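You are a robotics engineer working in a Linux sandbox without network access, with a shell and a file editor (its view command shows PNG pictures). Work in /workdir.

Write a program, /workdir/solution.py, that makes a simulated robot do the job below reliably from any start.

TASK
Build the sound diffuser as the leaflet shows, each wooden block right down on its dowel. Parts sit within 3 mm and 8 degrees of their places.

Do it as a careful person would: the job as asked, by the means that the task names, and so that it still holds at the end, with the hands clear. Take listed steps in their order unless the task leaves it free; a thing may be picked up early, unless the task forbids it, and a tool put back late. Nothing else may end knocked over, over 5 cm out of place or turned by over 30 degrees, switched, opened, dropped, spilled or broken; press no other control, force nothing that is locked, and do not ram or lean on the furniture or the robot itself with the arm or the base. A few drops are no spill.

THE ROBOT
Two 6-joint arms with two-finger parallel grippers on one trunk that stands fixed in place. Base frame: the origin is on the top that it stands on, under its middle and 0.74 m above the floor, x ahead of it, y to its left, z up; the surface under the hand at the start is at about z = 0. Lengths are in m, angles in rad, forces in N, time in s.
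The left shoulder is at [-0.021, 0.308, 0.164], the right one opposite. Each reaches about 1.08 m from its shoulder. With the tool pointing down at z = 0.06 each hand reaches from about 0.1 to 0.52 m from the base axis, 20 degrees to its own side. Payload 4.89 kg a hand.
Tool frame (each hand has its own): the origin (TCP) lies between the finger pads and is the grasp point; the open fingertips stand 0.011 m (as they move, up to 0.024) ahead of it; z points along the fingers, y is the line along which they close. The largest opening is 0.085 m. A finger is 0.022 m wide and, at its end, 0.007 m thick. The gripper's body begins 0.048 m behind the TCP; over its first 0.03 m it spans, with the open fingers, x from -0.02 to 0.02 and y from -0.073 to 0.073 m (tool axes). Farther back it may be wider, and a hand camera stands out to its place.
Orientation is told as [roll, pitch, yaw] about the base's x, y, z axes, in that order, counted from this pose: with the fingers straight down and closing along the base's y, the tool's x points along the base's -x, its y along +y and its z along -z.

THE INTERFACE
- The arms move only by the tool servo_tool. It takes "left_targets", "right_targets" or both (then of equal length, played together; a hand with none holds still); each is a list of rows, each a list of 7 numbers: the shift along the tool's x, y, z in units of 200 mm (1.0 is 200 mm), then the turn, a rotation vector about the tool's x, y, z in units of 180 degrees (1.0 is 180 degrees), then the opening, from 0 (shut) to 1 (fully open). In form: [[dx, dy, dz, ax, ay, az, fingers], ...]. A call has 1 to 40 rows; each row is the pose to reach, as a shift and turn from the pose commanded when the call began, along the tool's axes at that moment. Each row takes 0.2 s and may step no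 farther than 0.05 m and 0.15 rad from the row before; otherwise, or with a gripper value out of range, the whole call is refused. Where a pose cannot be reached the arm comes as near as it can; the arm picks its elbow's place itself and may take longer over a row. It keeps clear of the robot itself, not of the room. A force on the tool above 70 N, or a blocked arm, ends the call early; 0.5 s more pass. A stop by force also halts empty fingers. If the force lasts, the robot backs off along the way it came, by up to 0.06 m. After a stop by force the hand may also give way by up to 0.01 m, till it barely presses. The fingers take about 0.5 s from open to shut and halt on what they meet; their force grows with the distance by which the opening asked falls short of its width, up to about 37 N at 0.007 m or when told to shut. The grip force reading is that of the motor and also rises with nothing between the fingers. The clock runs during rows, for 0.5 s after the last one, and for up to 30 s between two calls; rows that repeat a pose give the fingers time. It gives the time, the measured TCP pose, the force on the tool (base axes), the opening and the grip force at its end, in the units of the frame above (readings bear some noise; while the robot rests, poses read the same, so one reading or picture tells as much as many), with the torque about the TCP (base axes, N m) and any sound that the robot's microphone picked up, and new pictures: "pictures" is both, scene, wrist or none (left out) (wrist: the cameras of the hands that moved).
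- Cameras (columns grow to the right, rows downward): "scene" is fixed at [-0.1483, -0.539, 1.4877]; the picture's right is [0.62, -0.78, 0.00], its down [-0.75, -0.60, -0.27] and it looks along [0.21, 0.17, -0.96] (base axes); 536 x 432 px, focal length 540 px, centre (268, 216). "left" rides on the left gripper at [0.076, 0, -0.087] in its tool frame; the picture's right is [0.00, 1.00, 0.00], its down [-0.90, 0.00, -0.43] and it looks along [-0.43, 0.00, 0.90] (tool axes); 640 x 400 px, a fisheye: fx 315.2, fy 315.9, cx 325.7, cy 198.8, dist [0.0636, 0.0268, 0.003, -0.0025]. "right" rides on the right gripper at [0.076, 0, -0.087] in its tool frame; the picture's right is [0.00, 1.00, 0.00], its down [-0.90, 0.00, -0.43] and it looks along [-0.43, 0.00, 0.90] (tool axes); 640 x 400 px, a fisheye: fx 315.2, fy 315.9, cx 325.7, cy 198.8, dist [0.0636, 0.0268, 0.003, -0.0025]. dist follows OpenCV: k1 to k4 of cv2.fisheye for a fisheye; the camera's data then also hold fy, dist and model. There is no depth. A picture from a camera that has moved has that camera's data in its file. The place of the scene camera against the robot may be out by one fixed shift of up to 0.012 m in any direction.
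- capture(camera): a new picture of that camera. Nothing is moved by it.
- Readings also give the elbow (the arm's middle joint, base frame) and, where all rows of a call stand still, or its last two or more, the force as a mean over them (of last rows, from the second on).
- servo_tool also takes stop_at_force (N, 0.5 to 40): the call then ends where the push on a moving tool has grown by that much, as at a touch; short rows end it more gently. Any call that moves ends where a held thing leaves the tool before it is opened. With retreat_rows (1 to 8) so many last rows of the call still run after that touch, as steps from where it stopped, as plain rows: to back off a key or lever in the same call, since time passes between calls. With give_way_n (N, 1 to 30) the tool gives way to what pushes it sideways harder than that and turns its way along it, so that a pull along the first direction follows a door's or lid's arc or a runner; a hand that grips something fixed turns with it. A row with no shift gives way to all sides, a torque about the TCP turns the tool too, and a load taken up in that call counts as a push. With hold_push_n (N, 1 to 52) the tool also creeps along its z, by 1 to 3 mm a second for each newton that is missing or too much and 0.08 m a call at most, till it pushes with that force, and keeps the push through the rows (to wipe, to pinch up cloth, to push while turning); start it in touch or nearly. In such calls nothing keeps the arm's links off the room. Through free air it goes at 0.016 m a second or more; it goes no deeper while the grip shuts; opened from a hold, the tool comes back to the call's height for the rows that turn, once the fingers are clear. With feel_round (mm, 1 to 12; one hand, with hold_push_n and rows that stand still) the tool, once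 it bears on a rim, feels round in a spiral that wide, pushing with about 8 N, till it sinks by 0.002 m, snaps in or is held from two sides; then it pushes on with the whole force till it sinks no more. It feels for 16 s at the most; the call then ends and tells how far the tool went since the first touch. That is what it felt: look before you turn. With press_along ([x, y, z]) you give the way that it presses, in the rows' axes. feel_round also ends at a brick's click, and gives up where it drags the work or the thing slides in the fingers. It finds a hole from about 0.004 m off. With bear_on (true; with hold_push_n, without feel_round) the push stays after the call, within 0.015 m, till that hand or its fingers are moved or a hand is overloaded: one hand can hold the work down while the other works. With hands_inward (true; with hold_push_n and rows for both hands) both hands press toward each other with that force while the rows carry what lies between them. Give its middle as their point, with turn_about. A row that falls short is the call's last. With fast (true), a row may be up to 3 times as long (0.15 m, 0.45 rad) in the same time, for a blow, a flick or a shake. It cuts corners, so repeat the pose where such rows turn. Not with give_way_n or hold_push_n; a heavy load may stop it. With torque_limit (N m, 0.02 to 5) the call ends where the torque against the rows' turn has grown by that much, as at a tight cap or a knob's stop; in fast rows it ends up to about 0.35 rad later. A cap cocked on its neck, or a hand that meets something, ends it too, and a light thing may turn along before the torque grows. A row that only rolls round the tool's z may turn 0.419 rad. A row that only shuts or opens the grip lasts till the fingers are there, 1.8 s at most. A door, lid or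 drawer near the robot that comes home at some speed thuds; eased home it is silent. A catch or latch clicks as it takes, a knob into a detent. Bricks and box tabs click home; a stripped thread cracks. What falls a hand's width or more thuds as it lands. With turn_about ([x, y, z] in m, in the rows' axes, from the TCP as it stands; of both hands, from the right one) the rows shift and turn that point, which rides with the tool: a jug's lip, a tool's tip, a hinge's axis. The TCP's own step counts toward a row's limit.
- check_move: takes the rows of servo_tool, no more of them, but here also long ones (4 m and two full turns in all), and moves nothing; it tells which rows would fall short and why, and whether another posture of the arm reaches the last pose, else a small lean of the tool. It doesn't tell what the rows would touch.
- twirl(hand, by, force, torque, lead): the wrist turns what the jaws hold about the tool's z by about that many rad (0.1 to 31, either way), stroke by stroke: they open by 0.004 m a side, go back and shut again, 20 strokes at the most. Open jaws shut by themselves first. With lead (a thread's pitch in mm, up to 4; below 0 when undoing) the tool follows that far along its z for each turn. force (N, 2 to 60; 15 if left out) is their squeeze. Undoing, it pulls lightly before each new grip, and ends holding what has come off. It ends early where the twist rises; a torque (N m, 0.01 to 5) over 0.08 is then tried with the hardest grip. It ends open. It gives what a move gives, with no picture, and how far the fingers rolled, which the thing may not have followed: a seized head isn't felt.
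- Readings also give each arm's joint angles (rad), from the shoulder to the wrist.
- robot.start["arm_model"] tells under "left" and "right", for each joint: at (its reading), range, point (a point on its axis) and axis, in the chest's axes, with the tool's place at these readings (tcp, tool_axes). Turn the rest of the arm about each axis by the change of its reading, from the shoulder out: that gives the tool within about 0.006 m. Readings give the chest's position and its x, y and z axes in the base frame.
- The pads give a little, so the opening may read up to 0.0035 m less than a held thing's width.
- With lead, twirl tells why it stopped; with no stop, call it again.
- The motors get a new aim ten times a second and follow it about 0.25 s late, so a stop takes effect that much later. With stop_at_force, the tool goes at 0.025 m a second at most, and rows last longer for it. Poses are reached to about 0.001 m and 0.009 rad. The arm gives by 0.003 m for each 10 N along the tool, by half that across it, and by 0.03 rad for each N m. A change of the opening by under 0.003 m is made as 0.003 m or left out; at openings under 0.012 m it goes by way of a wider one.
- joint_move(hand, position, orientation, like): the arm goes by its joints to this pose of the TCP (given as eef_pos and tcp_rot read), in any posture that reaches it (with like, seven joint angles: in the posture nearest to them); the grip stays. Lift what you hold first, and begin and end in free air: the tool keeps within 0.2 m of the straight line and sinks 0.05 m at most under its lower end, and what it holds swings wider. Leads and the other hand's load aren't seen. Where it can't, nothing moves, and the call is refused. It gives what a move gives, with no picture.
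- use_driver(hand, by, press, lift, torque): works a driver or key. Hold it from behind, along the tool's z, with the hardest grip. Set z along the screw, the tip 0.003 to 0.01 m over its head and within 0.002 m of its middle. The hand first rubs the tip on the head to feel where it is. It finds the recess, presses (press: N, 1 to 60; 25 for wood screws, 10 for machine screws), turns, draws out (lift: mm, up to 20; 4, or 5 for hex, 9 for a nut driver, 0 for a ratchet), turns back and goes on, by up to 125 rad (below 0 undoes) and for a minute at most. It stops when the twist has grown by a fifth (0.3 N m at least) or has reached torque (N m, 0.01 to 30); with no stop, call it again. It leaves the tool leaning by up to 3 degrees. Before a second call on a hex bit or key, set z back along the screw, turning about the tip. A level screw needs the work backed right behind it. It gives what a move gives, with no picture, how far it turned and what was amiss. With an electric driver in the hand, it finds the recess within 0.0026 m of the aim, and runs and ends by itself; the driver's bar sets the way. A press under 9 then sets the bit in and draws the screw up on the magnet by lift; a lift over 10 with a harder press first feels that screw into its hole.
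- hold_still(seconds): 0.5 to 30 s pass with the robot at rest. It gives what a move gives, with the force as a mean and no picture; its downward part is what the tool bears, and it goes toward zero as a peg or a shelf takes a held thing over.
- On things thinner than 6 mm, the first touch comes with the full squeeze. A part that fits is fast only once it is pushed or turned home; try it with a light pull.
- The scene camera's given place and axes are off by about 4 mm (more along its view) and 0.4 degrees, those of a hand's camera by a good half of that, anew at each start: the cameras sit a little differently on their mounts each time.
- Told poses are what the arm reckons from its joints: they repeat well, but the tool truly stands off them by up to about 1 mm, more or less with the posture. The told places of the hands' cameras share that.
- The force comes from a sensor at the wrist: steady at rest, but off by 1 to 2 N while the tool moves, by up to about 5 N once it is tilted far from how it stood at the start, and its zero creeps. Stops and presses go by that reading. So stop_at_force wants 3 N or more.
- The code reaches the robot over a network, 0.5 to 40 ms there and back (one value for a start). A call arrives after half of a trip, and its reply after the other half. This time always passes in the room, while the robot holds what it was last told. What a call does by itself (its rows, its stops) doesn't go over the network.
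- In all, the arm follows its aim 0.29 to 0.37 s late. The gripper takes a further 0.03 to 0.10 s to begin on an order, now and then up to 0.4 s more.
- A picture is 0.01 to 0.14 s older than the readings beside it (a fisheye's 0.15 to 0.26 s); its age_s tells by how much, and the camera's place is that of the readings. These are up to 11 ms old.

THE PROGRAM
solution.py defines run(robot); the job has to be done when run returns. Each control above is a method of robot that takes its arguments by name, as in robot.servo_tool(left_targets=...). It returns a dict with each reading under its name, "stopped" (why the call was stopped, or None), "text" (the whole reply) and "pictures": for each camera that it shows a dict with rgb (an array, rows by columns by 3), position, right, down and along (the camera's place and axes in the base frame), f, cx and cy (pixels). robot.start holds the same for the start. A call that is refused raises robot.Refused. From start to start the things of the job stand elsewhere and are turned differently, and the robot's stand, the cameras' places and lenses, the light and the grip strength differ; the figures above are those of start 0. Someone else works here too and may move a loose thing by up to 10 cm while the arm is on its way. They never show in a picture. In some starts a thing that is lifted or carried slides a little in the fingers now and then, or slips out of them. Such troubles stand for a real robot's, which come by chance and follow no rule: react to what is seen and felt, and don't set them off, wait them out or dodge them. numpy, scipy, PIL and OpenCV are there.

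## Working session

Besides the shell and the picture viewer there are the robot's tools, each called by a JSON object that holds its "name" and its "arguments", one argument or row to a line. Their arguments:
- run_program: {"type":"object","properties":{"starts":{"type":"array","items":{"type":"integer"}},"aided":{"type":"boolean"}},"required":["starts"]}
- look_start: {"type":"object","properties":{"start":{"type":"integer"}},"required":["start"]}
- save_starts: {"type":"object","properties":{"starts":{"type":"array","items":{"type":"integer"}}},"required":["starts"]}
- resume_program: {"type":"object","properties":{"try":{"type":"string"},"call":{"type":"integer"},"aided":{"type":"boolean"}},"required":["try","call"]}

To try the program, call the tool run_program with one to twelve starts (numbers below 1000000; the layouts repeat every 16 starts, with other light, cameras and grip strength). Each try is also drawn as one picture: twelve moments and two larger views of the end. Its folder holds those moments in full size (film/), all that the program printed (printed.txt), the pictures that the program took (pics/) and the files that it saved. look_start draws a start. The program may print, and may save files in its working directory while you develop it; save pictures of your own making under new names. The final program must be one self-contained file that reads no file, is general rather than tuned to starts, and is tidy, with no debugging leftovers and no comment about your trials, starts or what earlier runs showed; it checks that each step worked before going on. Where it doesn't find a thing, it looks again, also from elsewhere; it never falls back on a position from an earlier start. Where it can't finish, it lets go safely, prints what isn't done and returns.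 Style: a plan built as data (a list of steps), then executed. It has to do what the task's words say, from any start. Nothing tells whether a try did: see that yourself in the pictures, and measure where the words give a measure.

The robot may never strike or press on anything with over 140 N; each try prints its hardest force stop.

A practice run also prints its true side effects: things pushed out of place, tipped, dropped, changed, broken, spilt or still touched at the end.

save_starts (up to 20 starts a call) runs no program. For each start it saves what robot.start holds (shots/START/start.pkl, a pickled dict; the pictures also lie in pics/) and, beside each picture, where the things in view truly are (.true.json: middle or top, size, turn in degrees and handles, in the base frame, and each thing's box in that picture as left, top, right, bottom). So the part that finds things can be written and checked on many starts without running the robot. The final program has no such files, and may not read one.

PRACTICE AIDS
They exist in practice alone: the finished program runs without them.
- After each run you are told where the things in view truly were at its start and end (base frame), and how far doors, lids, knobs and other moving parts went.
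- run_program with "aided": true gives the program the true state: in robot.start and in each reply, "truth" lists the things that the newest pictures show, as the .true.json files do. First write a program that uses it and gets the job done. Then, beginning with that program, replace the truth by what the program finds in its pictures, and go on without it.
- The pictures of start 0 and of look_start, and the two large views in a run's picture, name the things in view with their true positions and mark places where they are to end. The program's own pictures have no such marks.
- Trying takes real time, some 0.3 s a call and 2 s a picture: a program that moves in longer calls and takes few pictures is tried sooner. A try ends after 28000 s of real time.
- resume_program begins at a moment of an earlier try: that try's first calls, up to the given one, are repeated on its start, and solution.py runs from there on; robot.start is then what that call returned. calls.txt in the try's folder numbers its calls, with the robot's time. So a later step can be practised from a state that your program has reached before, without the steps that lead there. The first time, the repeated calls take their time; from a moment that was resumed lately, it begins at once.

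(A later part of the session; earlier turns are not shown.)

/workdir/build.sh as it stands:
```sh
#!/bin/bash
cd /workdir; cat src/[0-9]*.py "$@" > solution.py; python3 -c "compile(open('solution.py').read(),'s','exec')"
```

{"name": "run_program", "arguments": {
  "starts": [2,3,4,5,6,7,10,11,12,13,14,15],
  "aided": true
}}

```text
start 2: the program ran to its end; ended at 3725 s after 1167 calls; force stops 0; side effects: df padauk0 was dropped, not set down; df walnut2 was dropped, not set down; df padauk3 was dropped, not set down; df cherry1 was dropped, not set down; picture: runs/023_start2/film.png
truly, at the start (base frame, m): dowel board middle [0.256, -0.305, 0.016], turned -93.0 degrees; padauk block middle [0.36, -0.74, 0.04], turned -179.0 degrees; maple block middle [0.192, -0.664, 0.015], turned -156.0 degrees; walnut block middle [0.482, -0.666, 0.053], turned -101.0 degrees; cherry block middle [0.151, -0.764, 0.028], turned 9.0 degrees; padauk block middle [0.283, -0.582, 0.04], turned -101.0 degrees; cherry block middle [0.118, -0.54, 0.028], turned -65.0 degrees; walnut block middle [0.416, -0.595, 0.053], turned -108.0 degrees; cherry block middle [0.291, 0.099, 0.028], turned 37.0 degrees; padauk block middle [0.28, -0.471, 0.04], turned 177.0 degrees; maple block middle [0.206, -0.509, 0.015], turned -100.0 degrees; walnut block middle [0.416, -0.46, 0.053], turned -121.0 degrees; maple block middle [0.201, 0.107, 0.015], turned -80.0 degrees; padauk block middle [0.394, 0.014, 0.04], turned -76.0 degrees; maple block middle [0.318, 0.025, 0.015], turned -89.0 degrees; walnut block middle [0.372, -0.057, 0.053], turned -56.0 degrees
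truly, at the end (base frame, m): dowel board middle [0.255, -0.31, 0.016], turned -93.0 degrees; padauk block middle [0.243, -0.309, 0.058], turned -93.0 degrees; maple block middle [0.328, -0.271, 0.033], turned 88.0 degrees; walnut block middle [0.326, -0.313, 0.071], turned 86.0 degrees; cherry block middle [0.197, -0.391, 0.046], turned 87.0 degrees; padauk block middle [0.282, -0.353, 0.058], turned 87.0 degrees; cherry block middle [0.324, -0.355, 0.046], turned -93.0 degrees; walnut block middle [0.286, -0.269, 0.071], turned 177.0 degrees; cherry block middle [0.201, -0.307, 0.046], turned -93.0 degrees; padauk block middle [0.33, -0.229, 0.058], turned -177.0 degrees; maple block middle [0.241, -0.351, 0.033], turned -93.0 degrees; walnut block middle [0.198, -0.349, 0.071], turned 87.0 degrees; maple block middle [0.205, -0.223, 0.033], turned -4.0 degrees; padauk block middle [0.322, -0.397, 0.058], turned -92.0 degrees; maple block middle [0.28, -0.395, 0.033], turned 87.0 degrees; walnut block middle [0.246, -0.225, 0.071], turned -93.0 degrees
the maple block slipped from the fingers; trying anew
the maple block cannot be taken as planned; trying anew
the maple block slipped from the fingers; trying anew
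the padauk block slipped from the fingers; trying anew
the walnut block cannot be taken as planned; trying anew
the cherry block slipped from the fingers; trying anew
the padauk block slipped from the fingers; trying anew
the padauk block cannot be taken as planned; trying anew
the padauk block cannot be taken as planned; trying anew
the padauk block cannot be taken as planned; trying anew
the walnut block slipped from the fingers; trying anew
the walnut block slipped from the fingers; trying anew
the padauk block cannot be taken as planned; trying anew
the walnut block cannot be taken as planned; trying anew
the walnut block slipped from the fingers; trying anew
the walnut block slipped from the fingers; trying anew
the walnut block slipped from the fingers; trying anew
the walnut block slipped from the fingers; trying anew
The diffuser is built.

start 3: the program ran to its end; ended at 3022 s after 1054 calls; force stops 0; side effects: none; picture: runs/023_start3/film.png
truly, at the start (base frame, m): dowel board middle [0.268, -0.4, 0.016], turned -93.0 degrees; padauk block middle [0.33, -0.878, 0.04], turned -88.0 degrees; maple block middle [0.042, -0.715, 0.015], turned -43.0 degrees; walnut block middle [0.276, -0.781, 0.053], turned -128.0 degrees; cherry block middle [0.092, -0.825, 0.028], turned 179.0 degrees; padauk block middle [0.297, -0.698, 0.04], turned -75.0 degrees; cherry block middle [0.178, -0.663, 0.028], turned -90.0 degrees; walnut block middle [0.372, -0.687, 0.053], turned -87.0 degrees; cherry block middle [0.41, 0.026, 0.028], turned -112.0 degrees; padauk block middle [0.245, -0.604, 0.04], turned -71.0 degrees; maple block middle [0.109, -0.532, 0.015], turned -22.0 degrees; walnut block middle [0.362, -0.577, 0.053], turned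 -97.0 degrees; maple block middle [0.181, 0.005, 0.015], turned -93.0 degrees; padauk block middle [0.413, -0.07, 0.04], turned 88.0 degrees; maple block middle [0.257, -0.123, 0.015], turned -102.0 degrees; walnut block middle [0.432, -0.168, 0.053], turned -78.0 degrees
truly, at the end (base frame, m): dowel board middle [0.267, -0.399, 0.016], turned -92.0 degrees; padauk block middle [0.341, -0.317, 0.058], turned -92.0 degrees; maple block middle [0.34, -0.359, 0.033], turned 177.0 degrees; walnut block middle [0.211, -0.438, 0.071], turned 179.0 degrees; cherry block middle [0.212, -0.397, 0.046], turned -2.0 degrees; padauk block middle [0.295, -0.442, 0.058], turned -2.0 degrees; cherry block middle [0.337, -0.443, 0.046], turned 177.0 degrees; walnut block middle [0.251, -0.482, 0.071], turned 178.0 degrees; cherry block middle [0.299, -0.316, 0.046], turned 87.0 degrees; padauk block middle [0.335, -0.485, 0.058], turned 178.0 degrees; maple block middle [0.253, -0.44, 0.033], turned 88.0 degrees; walnut block middle [0.298, -0.357, 0.071], turned 88.0 degrees; maple block middle [0.293, -0.484, 0.033], turned 178.0 degrees; padauk block middle [0.254, -0.398, 0.058], turned -92.0 degrees; maple block middle [0.215, -0.313, 0.033], turned 178.0 degrees; walnut block middle [0.338, -0.401, 0.071], turned -1.0 degrees
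the maple block slipped from the fingers; trying anew
the maple block slipped from the fingers; trying anew
the maple block slipped from the fingers; trying anew
the walnut block slipped from the fingers; trying anew
the walnut block slipped from the fingers; trying anew
the walnut block slipped from the fingers; trying anew
the walnut block slipped from the fingers; trying anew
the walnut block slipped from the fingers; trying anew
a pose is out of the right arm's reach; trying anew
a pose is out of the right arm's reach; trying anew
the padauk block cannot be taken as planned; trying anew
the padauk block slipped from the fingers; trying anew
a pose is out of the right arm's reach; trying anew
the walnut block slipped from the fingers; trying anew
the walnut block cannot be taken as planned; trying anew
the walnut block slipped from the fingers; trying anew
the walnut block slipped from the fingers; trying anew
The diffuser is built.

start 4: the program ran to its end; ended at 2113 s after 706 calls; force stops 0; side effects: df walnut0 was dropped, not set down; df padauk1 was dropped, not set down; df cherry4 was dropped, not set down; picture: runs/023_start4/film.png
truly, at the start (base frame, m): dowel board middle [0.32, -0.325, 0.016], turned -82.0 degrees; padauk block middle [0.335, -0.792, 0.04], turned 118.0 degrees; maple block middle [0.053, -0.677, 0.015], turned 130.0 degrees; walnut block middle [0.408, -0.665, 0.053], turned -149.0 degrees; cherry block middle [0.226, -0.762, 0.028], turned 81.0 degrees; padauk block middle [0.341, -0.596, 0.04], turned -86.0 degrees; cherry block middle [0.152, -0.592, 0.028], turned -116.0 degrees; walnut block middle [0.487, -0.572, 0.053], turned -78.0 degrees; cherry block middle [0.344, 0.12, 0.028],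 turned -97.0 degrees; padauk block middle [0.252, -0.493, 0.04], turned -81.0 degrees; maple block middle [0.249, -0.561, 0.015], turned -108.0 degrees; walnut block middle [0.418, -0.497, 0.053], turned -107.0 degrees; maple block middle [0.199, 0.104, 0.015], turned -28.0 degrees; padauk block middle [0.329, 0.036, 0.04], turned -93.0 degrees; maple block middle [0.191, -0.018, 0.015], turned -118.0 degrees; walnut block middle [0.39, -0.028, 0.053], turned -63.0 degrees
truly, at the end (base frame, m): dowel board middle [0.318, -0.327, 0.016], turned -83.0 degrees; padauk block middle [0.378, -0.235, 0.058], turned 96.0 degrees; maple block middle [0.383, -0.277, 0.033], turned 98.0 degrees; walnut block middle [0.315, -0.411, 0.071], turned 97.0 degrees; cherry block middle [0.393, -0.36, 0.046], turned 9.0 degrees; padauk block middle [0.398, -0.402, 0.058], turned 96.0 degrees; cherry block middle [0.337, -0.24, 0.046], turned 6.0 degrees; walnut block middle [0.388, -0.319, 0.071], turned -84.0 degrees; cherry block middle [0.346, -0.324, 0.046], turned -173.0 degrees; padauk block middle [0.351, -0.365, 0.058], turned 96.0 degrees; maple block middle [0.356, -0.407, 0.033], turned 97.0 degrees; walnut block middle [0.342, -0.281, 0.071], turned 96.0 degrees; maple block middle [0.3, -0.287, 0.033], turned -174.0 degrees; padauk block middle [0.305, -0.328, 0.058], turned -83.0 degrees; maple block middle [0.31, -0.37, 0.033], turned 96.0 degrees; walnut block middle [0.295, -0.245, 0.071], turned -84.0 degrees
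the cherry block slipped from the fingers; trying anew
the cherry block slipped from the fingers; trying anew
the cherry block cannot be taken as planned; trying anew
the padauk block slipped from the fingers; trying anew
the walnut block slipped from the fingers; trying anew
the walnut block cannot be taken as planned; trying anew
the walnut block slipped from the fingers; trying anew
the walnut block slipped from the fingers; trying anew
the walnut block slipped from the fingers; trying anew
The diffuser is built.

start 5: the program ran to its end; ended at 1848 s after 675 calls; force stops 0; side effects: none; picture: runs/023_start5/film.png
truly, at the start (base frame, m): dowel board middle [0.305, -0.428, 0.016], turned 101.0 degrees; padauk block middle [0.289, -0.837, 0.04], turned -122.0 degrees; maple block middle [0.193, -0.713, 0.015], turned -123.0 degrees; walnut block middle [0.482, -0.658, 0.053], turned -116.0 degrees; cherry block middle [0.09, -0.737, 0.028], turned 87.0 degrees; padauk block middle [0.286, -0.674, 0.04], turned -92.0 degrees; cherry block middle [0.123, -0.583, 0.028], turned -99.0 degrees; walnut block middle [0.361, -0.68, 0.053], turned -76.0 degrees; cherry block middle [0.325, 0.031, 0.028], turned -161.0 degrees; padauk block middle [0.296, -0.618, 0.04], turned -91.0 degrees; maple block middle [0.214, -0.604, 0.015], turned -82.0 degrees; walnut block middle [0.371, -0.601, 0.053], turned -61.0 degrees; maple block middle [0.087, -0.092, 0.015], turned 19.0 degrees; padauk block middle [0.336, -0.08, 0.04], turned -105.0 degrees; maple block middle [0.182, -0.082, 0.015], turned -124.0 degrees; walnut block middle [0.383, -0.164, 0.053], turned -110.0 degrees
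truly, at the end (base frame, m): dowel board middle [0.306, -0.426, 0.016], turned 99.0 degrees; padauk block middle [0.367, -0.458, 0.058], turned -81.0 degrees; maple block middle [0.374, -0.5, 0.033], turned -80.0 degrees; walnut block middle [0.284, -0.472, 0.071], turned 99.0 degrees; cherry block middle [0.361, -0.417, 0.046], turned -84.0 degrees; padauk block middle [0.271, -0.389, 0.058], turned 9.0 degrees; cherry block middle [0.347, -0.334, 0.046], turned 11.0 degrees; walnut block middle [0.332, -0.507, 0.071], turned -171.0 degrees; cherry block middle [0.291, -0.513, 0.046], turned -172.0 degrees; padauk block middle [0.25, -0.52, 0.058], turned 9.0 degrees; maple block middle [0.312, -0.382, 0.033], turned -171.0 degrees; walnut block middle [0.236, -0.437, 0.071], turned -171.0 degrees; maple block middle [0.326, -0.465, 0.033], turned 9.0 degrees; padauk block middle [0.319, -0.424, 0.058], turned 9.0 degrees; maple block middle [0.243, -0.479, 0.033], turned 9.0 degrees; walnut block middle [0.353, -0.375, 0.071], turned 100.0 degrees
the maple block slipped from the fingers; trying anew
the cherry block slipped from the fingers; trying anew
the cherry block slipped from the fingers; trying anew
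the cherry block slipped from the fingers; trying anew
The diffuser is built.

start 6: the program ran to its end; ended at 4164 s after 1289 calls; force stops 0; side effects: none; picture: runs/023_start6/film.png
truly, at the start (base frame, m): dowel board middle [0.254, -0.063, 0.016], turned -86.0 degrees; padauk block middle [0.319, -0.436, 0.04], turned -22.0 degrees; maple block middle [0.199, -0.431, 0.015], turned -79.0 degrees; walnut block middle [0.426, -0.422, 0.053], turned -109.0 degrees; cherry block middle [0.283, -0.548, 0.028], turned -23.0 degrees; padauk block middle [0.37, -0.349, 0.04], turned -172.0 degrees; cherry block middle [0.152, -0.326, 0.028], turned -64.0 degrees; walnut block middle [0.464, -0.325, 0.053], turned -113.0 degrees; cherry block middle [0.307, 0.352, 0.028], turned -72.0 degrees; padauk block middle [0.289, -0.276, 0.04], turned -147.0 degrees; maple block middle [0.165, -0.251, 0.015], turned -99.0 degrees; walnut block middle [0.373, -0.228, 0.053], turned -92.0 degrees; maple block middle [0.113, 0.275, 0.015], turned -73.0 degrees; padauk block middle [0.368, 0.198, 0.04], turned -116.0 degrees; maple block middle [0.267, 0.27, 0.015], turned 163.0 degrees; walnut block middle [0.436, 0.217, 0.053], turned -81.0 degrees
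truly, at the end (base frame, m): dowel board middle [0.257, -0.061, 0.016], turned -88.0 degrees; padauk block middle [0.287, -0.102, 0.058], turned -178.0 degrees; maple block middle [0.29, -0.145, 0.033], turned 91.0 degrees; walnut block middle [0.285, -0.019, 0.071], turned 2.0 degrees; cherry block middle [0.202, -0.063, 0.046], turned -179.0 degrees; padauk block middle [0.2, -0.021, 0.058], turned 92.0 degrees; cherry block middle [0.205, -0.148, 0.046], turned -88.0 degrees; walnut block middle [0.241, 0.022, 0.071], turned 91.0 degrees; cherry block middle [0.286, -0.06, 0.046], turned 92.0 degrees; padauk block middle [0.244, -0.062, 0.058], turned -178.0 degrees; maple block middle [0.326, -0.017, 0.033], turned -87.0 degrees; walnut block middle [0.247, -0.146, 0.071], turned 92.0 degrees; maple block middle [0.246, -0.104, 0.033], turned 93.0 degrees; padauk block middle [0.331, -0.143, 0.058], turned 2.0 degrees; maple block middle [0.243, -0.02, 0.033], turned 2.0 degrees; walnut block middle [0.328, -0.059, 0.071], turned -178.0 degrees
the maple block slipped from the fingers; trying anew
the maple block cannot be taken as planned; trying anew
the maple block cannot be taken as planned; trying anew
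the maple block slipped from the fingers; trying anew
the maple block slipped from the fingers; trying anew
the maple block cannot be taken as planned; trying anew
the maple block cannot be taken as planned; trying anew
a pose is out of the right arm's reach; trying anew
the padauk block slipped from the fingers; trying anew
the spot for the block is not free; trying anew
a pose is out of the right arm's reach; trying anew
the maple block slipped from the fingers; trying anew
the maple block cannot be taken as planned; trying anew
the maple block slipped from the fingers; trying anew
the cherry block slipped from the fingers; trying anew
the cherry block cannot be taken as planned; trying anew
the cherry block cannot be taken as planned; trying anew
the cherry block cannot be taken as planned; trying anew
the padauk block slipped from the fingers; trying anew
the padauk block slipped from the fingers; trying anew
the walnut block slipped from the fingers; trying anew
the walnut block slipped from the fingers; trying anew
The diffuser is built.

start 7: the program ran to its end; ended at 3775 s after 1149 calls; force stops 0; side effects: df padauk2 was dropped, not set down; df walnut2 was dropped, not set down; df walnut4 was dropped, not set down; picture: runs/023_start7/film.png
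truly, at the start (base frame, m): dowel board middle [0.3, -0.198, 0.016], turned -87.0 degrees; padauk block middle [0.389, -0.65, 0.04], turned 163.0 degrees; maple block middle [0.377, -0.568, 0.015], turned -51.0 degrees; walnut block middle [0.445, -0.49, 0.053], turned -80.0 degrees; cherry block middle [0.218, -0.667, 0.028], turned -4.0 degrees; padauk block middle [0.317, -0.451, 0.04], turned 165.0 degrees; cherry block middle [0.201, -0.485, 0.028], turned -124.0 degrees; walnut block middle [0.471, -0.384, 0.053], turned -104.0 degrees; cherry block middle [0.339, 0.176, 0.028], turned 43.0 degrees; padauk block middle [0.32, -0.36, 0.04], turned 58.0 degrees; maple block middle [0.205, -0.371, 0.015], turned -65.0 degrees; walnut block middle [0.389, -0.409, 0.053], turned -92.0 degrees; maple block middle [0.113, 0.176, 0.015], turned 100.0 degrees; padauk block middle [0.441, 0.164, 0.04], turned 99.0 degrees; maple block middle [0.222, 0.134, 0.015], turned 114.0 degrees; walnut block middle [0.379, 0.041, 0.053], turned -75.0 degrees
truly, at the end (base frame, m): dowel board middle [0.3, -0.195, 0.016], turned -89.0 degrees; padauk block middle [0.369, -0.109, 0.058], turned 91.0 degrees; maple block middle [0.331, -0.278, 0.033], turned -84.0 degrees; walnut block middle [0.371, -0.193, 0.071], turned -89.0 degrees; cherry block middle [0.327, -0.11, 0.046], turned -89.0 degrees; padauk block middle [0.33, -0.236, 0.058], turned 1.0 degrees; cherry block middle [0.329, -0.194, 0.046], turned -89.0 degrees; walnut block middle [0.328, -0.152, 0.071], turned -179.0 degrees; cherry block middle [0.372, -0.235, 0.046], turned -89.0 degrees; padauk block middle [0.244, -0.154, 0.058], turned -179.0 degrees; maple block middle [0.288, -0.237, 0.033],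 turned 2.0 degrees; walnut block middle [0.289, -0.279, 0.071], turned -178.0 degrees; maple block middle [0.243, -0.112, 0.033], turned -89.0 degrees; padauk block middle [0.373, -0.277, 0.058], turned 1.0 degrees; maple block middle [0.37, -0.151, 0.033], turned 0.0 degrees; walnut block middle [0.285, -0.111, 0.071], turned 91.0 degrees
the maple block slipped from the fingers; trying anew
the maple block slipped from the fingers; trying anew
the maple block cannot be taken as planned; trying anew
the maple block cannot be taken as planned; trying anew
the cherry block slipped from the fingers; trying anew
the cherry block cannot be taken as planned; trying anew
the cherry block slipped from the fingers; trying anew
the cherry block cannot be taken as planned; trying anew
the padauk block slipped from the fingers; trying anew
the walnut block slipped from the fingers; trying anew
the walnut block slipped from the fingers; trying anew
the walnut block slipped from the fingers; trying anew
the walnut block slipped from the fingers; trying anew
the walnut block slipped from the fingers; trying anew
the walnut block slipped from the fingers; trying anew
the walnut block cannot be taken as planned; trying anew
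The diffuser is built.

start 10: the program ran to its end; ended at 2861 s after 1045 calls; force stops 0; side effects: df walnut0 was dropped, not set down; df padauk4 was dropped, not set down; df padauk0 was dropped, not set down; df cherry2 was dropped, not set down; picture: runs/023_start10/film.png
truly, at the start (base frame, m): dowel board middle [0.286, -0.512, 0.016], turned -7.0 degrees; padauk block middle [0.293, -0.958, 0.04], turned 124.0 degrees; maple block middle [0.284, -0.878, 0.015], turned -63.0 degrees; walnut block middle [0.42, -0.854, 0.053], turned -70.0 degrees; cherry block middle [0.056, -0.931, 0.028], turned -55.0 degrees; padauk block middle [0.298, -0.785, 0.04], turned -67.0 degrees; cherry block middle [0.101, -0.767, 0.028], turned -125.0 degrees; walnut block middle [0.377, -0.772, 0.053], turned -89.0 degrees; cherry block middle [0.338, -0.172, 0.028], turned 134.0 degrees; padauk block middle [0.278, -0.709, 0.04], turned -118.0 degrees; maple block middle [0.149, -0.683, 0.015], turned 107.0 degrees; walnut block middle [0.387, -0.687, 0.053], turned -94.0 degrees; maple block middle [0.157, -0.161, 0.015], turned -116.0 degrees; padauk block middle [0.461, -0.174, 0.04], turned -51.0 degrees; maple block middle [0.127, -0.26, 0.015], turned -85.0 degrees; walnut block middle [0.376, -0.249, 0.053], turned -105.0 degrees
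truly, at the end (base frame, m): dowel board middle [0.286, -0.511, 0.016], turned -8.0 degrees; padauk block middle [0.236, -0.559, 0.058], turned 82.0 degrees; maple block middle [0.326, -0.53, 0.033], turned -8.0 degrees; walnut block middle [0.295, -0.441, 0.071], turned 82.0 degrees; cherry block middle [0.361, -0.577, 0.046], turned -10.0 degrees; padauk block middle [0.378, -0.452, 0.058], turned -98.0 degrees; cherry block middle [0.337, -0.447, 0.046], turned -101.0 degrees; walnut block middle [0.32, -0.571, 0.071], turned 82.0 degrees; cherry block middle [0.278, -0.566, 0.046], turned 82.0 degrees; padauk block middle [0.331, -0.488, 0.058], turned 172.0 degrees; maple block middle [0.373, -0.494, 0.033], turned 82.0 degrees; walnut block middle [0.367, -0.535, 0.071], turned -98.0 degrees; maple block middle [0.195, -0.554, 0.033], turned -98.0 degrees; padauk block middle [0.284, -0.524, 0.058], turned -8.0 degrees; maple block middle [0.243, -0.518, 0.033], turned 172.0 degrees; walnut block middle [0.201, -0.513, 0.071], turned -8.0 degrees
the maple block slipped from the fingers; trying anew
the cherry block slipped from the fingers; trying anew
the cherry block slipped from the fingers; trying anew
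the cherry block slipped from the fingers; trying anew
the cherry block cannot be taken as planned; trying anew
the padauk block slipped from the fingers; trying anew
the padauk block slipped from the fingers; trying anew
the walnut block slipped from the fingers; trying anew
the padauk block slipped from the fingers; trying anew
the walnut block slipped from the fingers; trying anew
the walnut block slipped from the fingers; trying anew
the walnut block slipped from the fingers; trying anew
the walnut block slipped from the fingers; trying anew
the walnut block slipped from the fingers; trying anew
the walnut block slipped from the fingers; trying anew
The diffuser is built.

start 11: the program ran to its end; ended at 3409 s after 1161 calls; force stops 0; side effects: df walnut4 was dropped, not set down; df cherry2 was dropped, not set down; df walnut2 was dropped, not set down; df walnut1 was dropped, not set down; df cherry1 was dropped, not set down; df padauk1 was dropped, not set down; picture: runs/023_start11/film.png
truly, at the start (base frame, m): dowel board middle [0.294, -0.325, 0.016], turned 22.0 degrees; padauk block middle [0.321, -0.744, 0.04], turned 58.0 degrees; maple block middle [0.233, -0.667, 0.015], turned -158.0 degrees; walnut block middle [0.35, -0.671, 0.053], turned -120.0 degrees; cherry block middle [0.109, -0.639, 0.028], turned -96.0 degrees; padauk block middle [0.292, -0.594, 0.04], turned -63.0 degrees; cherry block middle [0.186, -0.597, 0.028], turned -88.0 degrees; walnut block middle [0.379, -0.591, 0.053], turned 2.0 degrees; cherry block middle [0.284, 0.029, 0.028], turned -5.0 degrees; padauk block middle [0.299, -0.521, 0.04], turned -52.0 degrees; maple block middle [0.196, -0.525, 0.015], turned -119.0 degrees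; walnut block middle [0.373, -0.505, 0.053], turned -73.0 degrees; maple block middle [0.281, 0.134, 0.015], turned -122.0 degrees; padauk block middle [0.348, 0.041, 0.04], turned 20.0 degrees; maple block middle [0.254, -0.038, 0.015], turned -110.0 degrees; walnut block middle [0.466, -0.077, 0.053], turned -68.0 degrees
truly, at the end (base frame, m): dowel board middle [0.292, -0.325, 0.016], turned 21.0 degrees; padauk block middle [0.346, -0.229, 0.058], turned 19.0 degrees; maple block middle [0.36, -0.268, 0.033], turned 111.0 degrees; walnut block middle [0.267, -0.259, 0.071], turned -159.0 degrees; cherry block middle [0.39, -0.347, 0.046], turned -159.0 degrees; padauk block middle [0.321, -0.283, 0.058], turned -69.0 degrees; cherry block middle [0.306, -0.244, 0.046], turned -162.0 degrees; walnut block middle [0.375, -0.307, 0.071], turned -69.0 degrees; cherry block middle [0.282, -0.298, 0.046], turned 21.0 degrees; padauk block middle [0.272, -0.392, 0.058], turned 112.0 degrees; maple block middle [0.258, -0.352, 0.033], turned -68.0 degrees; walnut block middle [0.351, -0.362, 0.071], turned 21.0 degrees; maple block middle [0.336, -0.322, 0.033], turned -159.0 degrees; padauk block middle [0.297, -0.337, 0.058], turned 21.0 degrees; maple block middle [0.228, -0.274, 0.033], turned -159.0 degrees; walnut block middle [0.218, -0.367, 0.071], turned -159.0 degrees
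the cherry block slipped from the fingers; trying anew
the cherry block slipped from the fingers; trying anew
the cherry block cannot be taken as planned; trying anew
the cherry block slipped from the fingers; trying anew
the cherry block cannot be taken as planned; trying anew
the walnut block slipped from the fingers; trying anew
the walnut block slipped from the fingers; trying anew
the walnut block slipped from the fingers; trying anew
the cherry block slipped from the fingers; trying anew
the padauk block slipped from the fingers; trying anew
the padauk block slipped from the fingers; trying anew
the padauk block slipped from the fingers; trying anew
the padauk block slipped from the fingers; trying anew
the padauk block slipped from the fingers; trying anew
the walnut block slipped from the fingers; trying anew
the walnut block slipped from the fingers; trying anew
the walnut block slipped from the fingers; trying anew
the walnut block slipped from the fingers; trying anew
The diffuser is built.

start 12: the program ran to its end; ended at 3200 s after 1143 calls; force stops 0; side effects: df padauk2 was dropped, not set down; df padauk1 was dropped, not set down; df walnut0 was dropped, not set down; df walnut3 was dropped, not set down; df walnut2 was dropped, not set down; picture: runs/023_start12/film.png
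truly, at the start (base frame, m): dowel board middle [0.195, -0.218, 0.016], turned 105.0 degrees; padauk block middle [0.336, -0.678, 0.04], turned 30.0 degrees; maple block middle [0.216, -0.572, 0.015], turned -59.0 degrees; walnut block middle [0.434, -0.541, 0.053], turned -101.0 degrees; cherry block middle [0.114, -0.699, 0.028], turned 175.0 degrees; padauk block middle [0.3, -0.518, 0.04], turned -58.0 degrees; cherry block middle [0.218, -0.484, 0.028], turned 56.0 degrees; walnut block middle [0.444, -0.481, 0.053], turned -89.0 degrees; cherry block middle [0.394, 0.1, 0.028], turned -70.0 degrees; padauk block middle [0.371, -0.33, 0.04], turned -102.0 degrees; maple block middle [0.297, -0.447, 0.015], turned -91.0 degrees; walnut block middle [0.386, -0.409, 0.053], turned 2.0 degrees; maple block middle [0.142, 0.172, 0.015], turned -79.0 degrees; padauk block middle [0.309, 0.104, 0.04], turned 71.0 degrees; maple block middle [0.153, -0.011, 0.015], turned -104.0 degrees; walnut block middle [0.394, 0.01, 0.053], turned -106.0 degrees
truly, at the end (base frame, m): dowel board middle [0.189, -0.22, 0.016], turned 104.0 degrees; padauk block middle [0.141, -0.319, 0.058], turned -77.0 degrees; maple block middle [0.212, -0.258, 0.033], turned -77.0 degrees; walnut block middle [0.182, -0.136, 0.071], turned 103.0 degrees; cherry block middle [0.223, -0.125, 0.046], turned -167.0 degrees; padauk block middle [0.202, -0.217, 0.058], turned -78.0 degrees; cherry block middle [0.243, -0.207, 0.046], turned -76.0 degrees; walnut block middle [0.222, -0.298, 0.071], turned -166.0 degrees; cherry block middle [0.11, -0.196, 0.046], turned 14.0 degrees; padauk block middle [0.1, -0.155, 0.058], turned -76.0 degrees; maple block middle [0.13, -0.278, 0.033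], turned 104.0 degrees; walnut block middle [0.171, -0.268, 0.071], turned -76.0 degrees; maple block middle [0.141, -0.145, 0.033], turned -77.0 degrees; padauk block middle [0.151, -0.186, 0.058], turned 104.0 degrees; maple block middle [0.192, -0.176, 0.033], turned -165.0 degrees; walnut block middle [0.233, -0.166, 0.071], turned 104.0 degrees
the maple block slipped from the fingers; trying anew
the maple block slipped from the fingers; trying anew
the maple block slipped from the fingers; trying anew
the maple block cannot be taken as planned; trying anew
the maple block slipped from the fingers; trying anew
the maple block slipped from the fingers; trying anew
the walnut block slipped from the fingers; trying anew
the walnut block slipped from the fingers; trying anew
the padauk block slipped from the fingers; trying anew
the padauk block slipped from the fingers; trying anew
the walnut block slipped from the fingers; trying anew
the walnut block cannot be taken as planned; trying anew
a pose is out of the right arm's reach; trying anew
a pose is out of the right arm's reach; trying anew
the padauk block slipped from the fingers; trying anew
the padauk block cannot be taken as planned; trying anew
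the padauk block slipped from the fingers; trying anew
the padauk block slipped from the fingers; trying anew
the padauk block slipped from the fingers; trying anew
the walnut block slipped from the fingers; trying anew
the walnut block slipped from the fingers; trying anew
the walnut block cannot be taken as planned; trying anew
the walnut block slipped from the fingers; trying anew
The diffuser is built.

start 13: the program ran to its end; ended at 2231 s after 769 calls; force stops 0; side effects: none; picture: runs/023_start13/film.png
truly, at the start (base frame, m): dowel board middle [0.318, -0.399, 0.016], turned -90.0 degrees; padauk block middle [0.415, -0.781, 0.04], turned 37.0 degrees; maple block middle [0.13, -0.684, 0.015], turned 83.0 degrees; walnut block middle [0.493, -0.701, 0.053], turned -80.0 degrees; cherry block middle [0.197, -0.882, 0.028], turned -94.0 degrees; padauk block middle [0.339, -0.715, 0.04], turned -72.0 degrees; cherry block middle [0.22, -0.673, 0.028], turned -96.0 degrees; walnut block middle [0.421, -0.694, 0.053], turned -96.0 degrees; cherry block middle [0.357, 0.01, 0.028], turned -21.0 degrees; padauk block middle [0.292, -0.603, 0.04], turned -148.0 degrees; maple block middle [0.153, -0.563, 0.015], turned -98.0 degrees; walnut block middle [0.382, -0.57, 0.053], turned -88.0 degrees; maple block middle [0.107, -0.099, 0.015], turned -127.0 degrees; padauk block middle [0.379, -0.088, 0.04], turned -104.0 degrees; maple block middle [0.214, -0.053, 0.015], turned -115.0 degrees; walnut block middle [0.391, -0.155, 0.053], turned -99.0 degrees
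truly, at the end (base frame, m): dowel board middle [0.317, -0.401, 0.016], turned -90.0 degrees; padauk block middle [0.387, -0.316, 0.058], turned 90.0 degrees; maple block middle [0.388, -0.359, 0.033], turned 180.0 degrees; walnut block middle [0.304, -0.317, 0.071], turned -89.0 degrees; cherry block middle [0.389, -0.442, 0.046], turned -90.0 degrees; padauk block middle [0.389, -0.484, 0.058], turned -179.0 degrees; cherry block middle [0.346, -0.401, 0.046], turned 91.0 degrees; walnut block middle [0.305, -0.485, 0.071], turned -179.0 degrees; cherry block middle [0.346, -0.317, 0.046], turned -91.0 degrees; padauk block middle [0.346, -0.443, 0.058], turned 91.0 degrees; maple block middle [0.304, -0.359, 0.033], turned 0.0 degrees; walnut block middle [0.388, -0.401, 0.071], turned -89.0 degrees; maple block middle [0.347, -0.485, 0.033], turned 89.0 degrees; padauk block middle [0.304, -0.401, 0.058], turned -179.0 degrees; maple block middle [0.262, -0.317, 0.033], turned 90.0 degrees; walnut block middle [0.346, -0.359, 0.071], turned -90.0 degrees
the maple block slipped from the fingers; trying anew
the maple block slipped from the fingers; trying anew
the maple block slipped from the fingers; trying anew
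the maple block slipped from the fingers; trying anew
the cherry block slipped from the fingers; trying anew
the cherry block slipped from the fingers; trying anew
the cherry block slipped from the fingers; trying anew
the walnut block slipped from the fingers; trying anew
the cherry block cannot be taken as planned; trying anew
The diffuser is built.

start 14: the program ran to its end; ended at 2270 s after 793 calls; force stops 0; side effects: df padauk0 was dropped, not set down; df padauk1 was dropped, not set down; df cherry0 was dropped, not set down; picture: runs/023_start14/film.png
truly, at the start (base frame, m): dowel board middle [0.288, -0.041, 0.016], turned -94.0 degrees; padauk block middle [0.342, -0.44, 0.04], turned -65.0 degrees; maple block middle [0.162, -0.266, 0.015], turned -81.0 degrees; walnut block middle [0.46, -0.33, 0.053], turned -84.0 degrees; cherry block middle [0.261, -0.456, 0.028], turned -23.0 degrees; padauk block middle [0.353, -0.316, 0.04], turned -81.0 degrees; cherry block middle [0.227, -0.274, 0.028], turned -92.0 degrees; walnut block middle [0.462, -0.201, 0.053], turned -74.0 degrees; cherry block middle [0.339, 0.4, 0.028], turned -72.0 degrees; padauk block middle [0.279, -0.21, 0.04], turned -91.0 degrees; maple block middle [0.221, -0.205, 0.015], turned -98.0 degrees; walnut block middle [0.356, -0.247, 0.053], turned -90.0 degrees; maple block middle [0.15, 0.279, 0.015], turned -54.0 degrees; padauk block middle [0.38, 0.33, 0.04], turned -88.0 degrees; maple block middle [0.273, 0.321, 0.015], turned -22.0 degrees; walnut block middle [0.385, 0.257, 0.053], turned -63.0 degrees
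truly, at the end (base frame, m): dowel board middle [0.23, -0.081, 0.016], turned -86.0 degrees; padauk block middle [0.173, -0.043, 0.058], turned -177.0 degrees; maple block middle [0.214, -0.041, 0.033], turned 1.0 degrees; walnut block middle [0.301, -0.077, 0.071], turned -176.0 degrees; cherry block middle [0.181, -0.169, 0.046], turned -86.0 degrees; padauk block middle [0.217, -0.082, 0.058], turned -86.0 degrees; cherry block middle [0.175, -0.085, 0.046], turned -178.0 degrees; walnut block middle [0.178, -0.127, 0.071], turned -176.0 degrees; cherry block middle [0.259, -0.079, 0.046], turned 94.0 degrees; padauk block middle [0.306, -0.16, 0.058], turned -86.0 degrees; maple block middle [0.264, -0.163, 0.033], turned 1.0 degrees; walnut block middle [0.223, -0.166, 0.071], turned -176.0 degrees; maple block middle [0.17, -0.001, 0.033], turned -180.0 degrees; padauk block middle [0.295, 0.007, 0.058], turned -176.0 degrees; maple block middle [0.22, -0.124, 0.033], turned -175.0 degrees; walnut block middle [0.212, 0.002, 0.071], turned -176.0 degrees
the maple block cannot be taken as planned; trying anew
the padauk block slipped from the fingers; trying anew
the padauk block cannot be taken as planned; trying anew
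the padauk block slipped from the fingers; trying anew
the maple block slipped from the fingers; trying anew
the cherry block slipped from the fingers; trying anew
the cherry block slipped from the fingers; trying anew
a cherry block sits askew and is set anew
the padauk block slipped from the fingers; trying anew
the padauk block slipped from the fingers; trying anew
The diffuser is built.

start 15: the program ran to its end; ended at 3433 s after 1224 calls; force stops 0; side effects: df cherry1 was dropped, not set down; df walnut2 was dropped, not set down; df padauk1 was dropped, not set down; df walnut0 was dropped, not set down; df cherry3 was dropped, not set down; df walnut1 was dropped, not set down; picture: runs/023_start15/film.png
truly, at the start (base frame, m): dowel board middle [0.297, -0.42, 0.016], turned -90.0 degrees; padauk block middle [0.347, -0.878, 0.04], turned -123.0 degrees; maple block middle [0.213, -0.77, 0.015], turned 81.0 degrees; walnut block middle [0.385, -0.768, 0.053], turned -125.0 degrees; cherry block middle [0.249, -0.849, 0.028], turned -33.0 degrees; padauk block middle [0.291, -0.642, 0.04], turned -64.0 degrees; cherry block middle [0.116, -0.607, 0.028], turned -108.0 degrees; walnut block middle [0.363, -0.69, 0.053], turned -81.0 degrees; cherry block middle [0.386, -0.051, 0.028], turned 29.0 degrees; padauk block middle [0.286, -0.57, 0.04], turned 0.0 degrees; maple block middle [0.217, -0.603, 0.015], turned 50.0 degrees; walnut block middle [0.4, -0.575, 0.053], turned 172.0 degrees; maple block middle [0.102, -0.065, 0.015], turned -90.0 degrees; padauk block middle [0.295, -0.049, 0.04], turned 65.0 degrees; maple block middle [0.217, -0.152, 0.015], turned -113.0 degrees; walnut block middle [0.428, -0.13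, 0.053], turned -68.0 degrees
truly, at the end (base frame, m): dowel board middle [0.297, -0.42, 0.016], turned -90.0 degrees; padauk block middle [0.326, -0.462, 0.058], turned 180.0 degrees; maple block middle [0.368, -0.378, 0.033], turned 90.0 degrees; walnut block middle [0.242, -0.462, 0.071], turned 0.0 degrees; cherry block middle [0.368, -0.462, 0.046], turned -180.0 degrees; padauk block middle [0.284, -0.42, 0.058], turned -90.0 degrees; cherry block middle [0.326, -0.42, 0.046], turned 90.0 degrees; walnut block middle [0.368, -0.42, 0.071], turned 90.0 degrees; cherry block middle [0.326, -0.336, 0.046], turned -180.0 degrees; padauk block middle [0.368, -0.504, 0.058], turned -90.0 degrees; maple block middle [0.326, -0.504, 0.033], turned 90.0 degrees; walnut block middle [0.284, -0.504, 0.071], turned -90.0 degrees; maple block middle [0.284, -0.462, 0.033], turned 0.0 degrees; padauk block middle [0.368, -0.336, 0.058], turned 0.0 degrees; maple block middle [0.284, -0.378, 0.033], turned 0.0 degrees; walnut block middle [0.326, -0.378, 0.071], turned -180.0 degrees
the maple block slipped from the fingers; trying anew
the maple block slipped from the fingers; trying anew
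the maple block slipped from the fingers; trying anew
the maple block cannot be taken as planned; trying anew
the cherry block slipped from the fingers; trying anew
the cherry block slipped from the fingers; trying anew
the cherry block slipped from the fingers; trying anew
the padauk block slipped from the fingers; trying anew
the padauk block slipped from the fingers; trying anew
the walnut block slipped from the fingers; trying anew
the walnut block slipped from the fingers; trying anew
the walnut block slipped from the fingers; trying anew
the walnut block slipped from the fingers; trying anew
the walnut block slipped from the fingers; trying anew
the walnut block slipped from the fingers; trying anew
The diffuser is built.
```

```bash
cd /workdir; ./build.sh; for d in runs/023_start*; do echo -n "${d#runs/023_start}: forced $(grep -c FORCED $d/log.txt) lost $(grep -c ' LOST' $d/log.txt) clutter $(grep -c CLUTTER $d/log.txt) drag $(grep -c 'PICK.*DRAG' $d/log.txt) unbuild $(grep -c 'PICK.*UNBUILD' $d/log.txt) | "; done; echo; grep -n " board (\|FORCED\|LOST" runs/023_start14/log.txt | cut -c1-100 | head -30
```

```text
10: forced 14 lost 14 clutter 0 drag 0 unbuild 0 | 11: forced 14 lost 16 clutter 0 drag 0 unbuild 0 | 12: forced 11 lost 17 clutter 2 drag 0 unbuild 0 | 13: forced 8 lost 8 clutter 1 drag 0 unbuild 0 | 14: forced 7 lost 7 clutter 0 drag 0 unbuild 0 | 15: forced 14 lost 14 clutter 0 drag 0 unbuild 0 | 2: forced 11 lost 11 clutter 0 drag 1 unbuild 0 | 3: forced 7 lost 12 clutter 1 drag 1 unbuild 0 | 4: forced 7 lost 7 clutter 0 drag 0 unbuild 0 | 5: forced 4 lost 4 clutter 0 drag 1 unbuild 0 | 6: forced 7 lost 11 clutter 1 drag 0 unbuild 0 | 7: forced 11 lost 11 clutter 0 drag 0 unbuild 2 | 
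8:  12.3 board (0.2925 -0.0398 0.0000 y-93.6)
131: 429.8 FORCED travel
134: 431.1 LOST padauk (0.1012 -0.1901 0.2262 y179.7)
173: 590.0 FORCED rise
176: 591.2 LOST padauk (0.1264 -0.2568 0.1786 y-48.4)
209: 725.2 FORCED travel
212: 726.5 LOST maple (0.2824 -0.1507 0.1943 y139.7)
307:1026.0 FORCED board
310:1027.2 LOST cherry (0.2259 -0.1147 0.2205 y86.4)
349:1138.2 FORCED travel
352:1139.4 LOST cherry (0.2078 0.0250 0.2323 y133.5)
362:1147.9 board (0.2380 -0.0802 0.0000 y-86.1)
430:1330.8 FORCED board
433:1332.0 LOST padauk (0.2946 0.0076 0.2429 y-175.8)
507:1629.0 FORCED travel
510:1630.2 LOST padauk (0.3517 -0.2653 0.2289 y-111.4)
```

```bash
cd /workdir; f=runs/023_start14/log.txt; n=$(grep -n " board (" $f | sed -n 2p | cut -d: -f1); sed -n "$((n-26)),$((n+6))p" $f | cut -c1-170
```

```text
1104.0     fit_block [0.9 -0.2 -5.6 mm 0 164 0 mrad] 0.88 22
1104.0     fit_block [-0.0 0.2 -0.1 mm -4 0 13 mrad] 1.00 25
1104.0    SLID [-1.0 0.0 -5.6 mm -2 414 14 mrad]
1104.0   view 105 right (0.1163 0.1735 0.1844 y179.8) cpu 210
1111.7     fit_block [-0.9 -0.1 0.4 mm -1 -5 -2 mrad] 0.88 22
1111.7   view 106 right (0.1095 0.1729 0.0657 y179.6) cpu 210
1114.6    lower True h -0.0120 dz 0.5 [-0.5 0.5 -0.3 mm -3 1 -2 mrad] [0.6, -0.5, 2.0]
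1118.1   view 107 right (0.1099 0.1723 0.1885 y179.5) cpu 211
1118.1   planned cherry (4, 0) 0.03 cpu 214
1118.1 PICK right cherry c (0.117 0.174 0.028 z1.00) m0.00/d0.24/p1.2 lean 0.00 -> (4, 0) (0.2260 -0.1178 0.0455 y-93.8) z1   slant 0.0
1123.9   view 108 right (0.1176 0.1743 0.2011 y179.9) cpu 214
1130.4   view 109 right (0.1174 0.1737 0.0928 y-179.6) cpu 214
1133.1    lower False h 0.0000 dz -0.8 [0.2 -0.2 0.8 mm 4 3 -2 mrad] [-0.6, -0.2, 1.2]
1138.2 FORCED travel
1139.4   ! travel the cherry block slipped from the fingers
1139.4   ! insert the cherry block slipped from the fingers
1139.4 LOST cherry (0.2078 0.0250 0.2323 y133.5)
1144.4   view 110 right (0.3253 -0.0775 0.2144 y120.1) cpu 216
1144.4     fit_board [-2.8 -3.5 -0.2 mm 0 -1 -6 mrad] 0.12 21
1147.9   view 111 right (0.2929 -0.0459 0.3407 y120.2) cpu 217
1147.9     fit_board [3.4 -1.9 0.0 mm 0 0 2 mrad] 0.13 20
1147.9     fit_board [0.6 0.5 0.0 mm 0 0 -5 mrad] 0.79 164
1147.9     fit_board [3.8 -1.8 0.0 mm 0 0 4 mrad] 0.15 23
1147.9     fit_board [-0.3 0.4 0.0 mm 0 0 -4 mrad] 0.78 163
1147.9     fit_board [3.8 -1.4 0.0 mm 0 0 3 mrad] 0.14 22
1147.9     fit_board [-0.4 -0.0 0.0 mm 0 0 -4 mrad] 0.78 163
1147.9 board (0.2380 -0.0802 0.0000 y-86.1)
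1154.2   view 112 right (0.2469 -0.0654 0.2238 y-150.1) cpu 218
1154.2     fit_board [0.0 0.2 0.1 mm 2 2 3 mrad] 0.72 143
1154.2    ASKEW cherry (0.2592 -0.0787 0.0455 y-85.9) [0.3 -0.2 0.5 mm 0 0 -377 mrad]
1160.1   view 113 right (0.2373 -0.1163 0.2186 y-60.2) cpu 219
1160.1     fit_board [-0.0 -0.1 0.5 mm 3 3 -1 mrad] 0.72 138
1160.1    ASKEW cherry (0.2591 -0.0787 0.0455 y-86.0) [0.5 -0.6 1.6 mm 0 0 -378 mrad]
```

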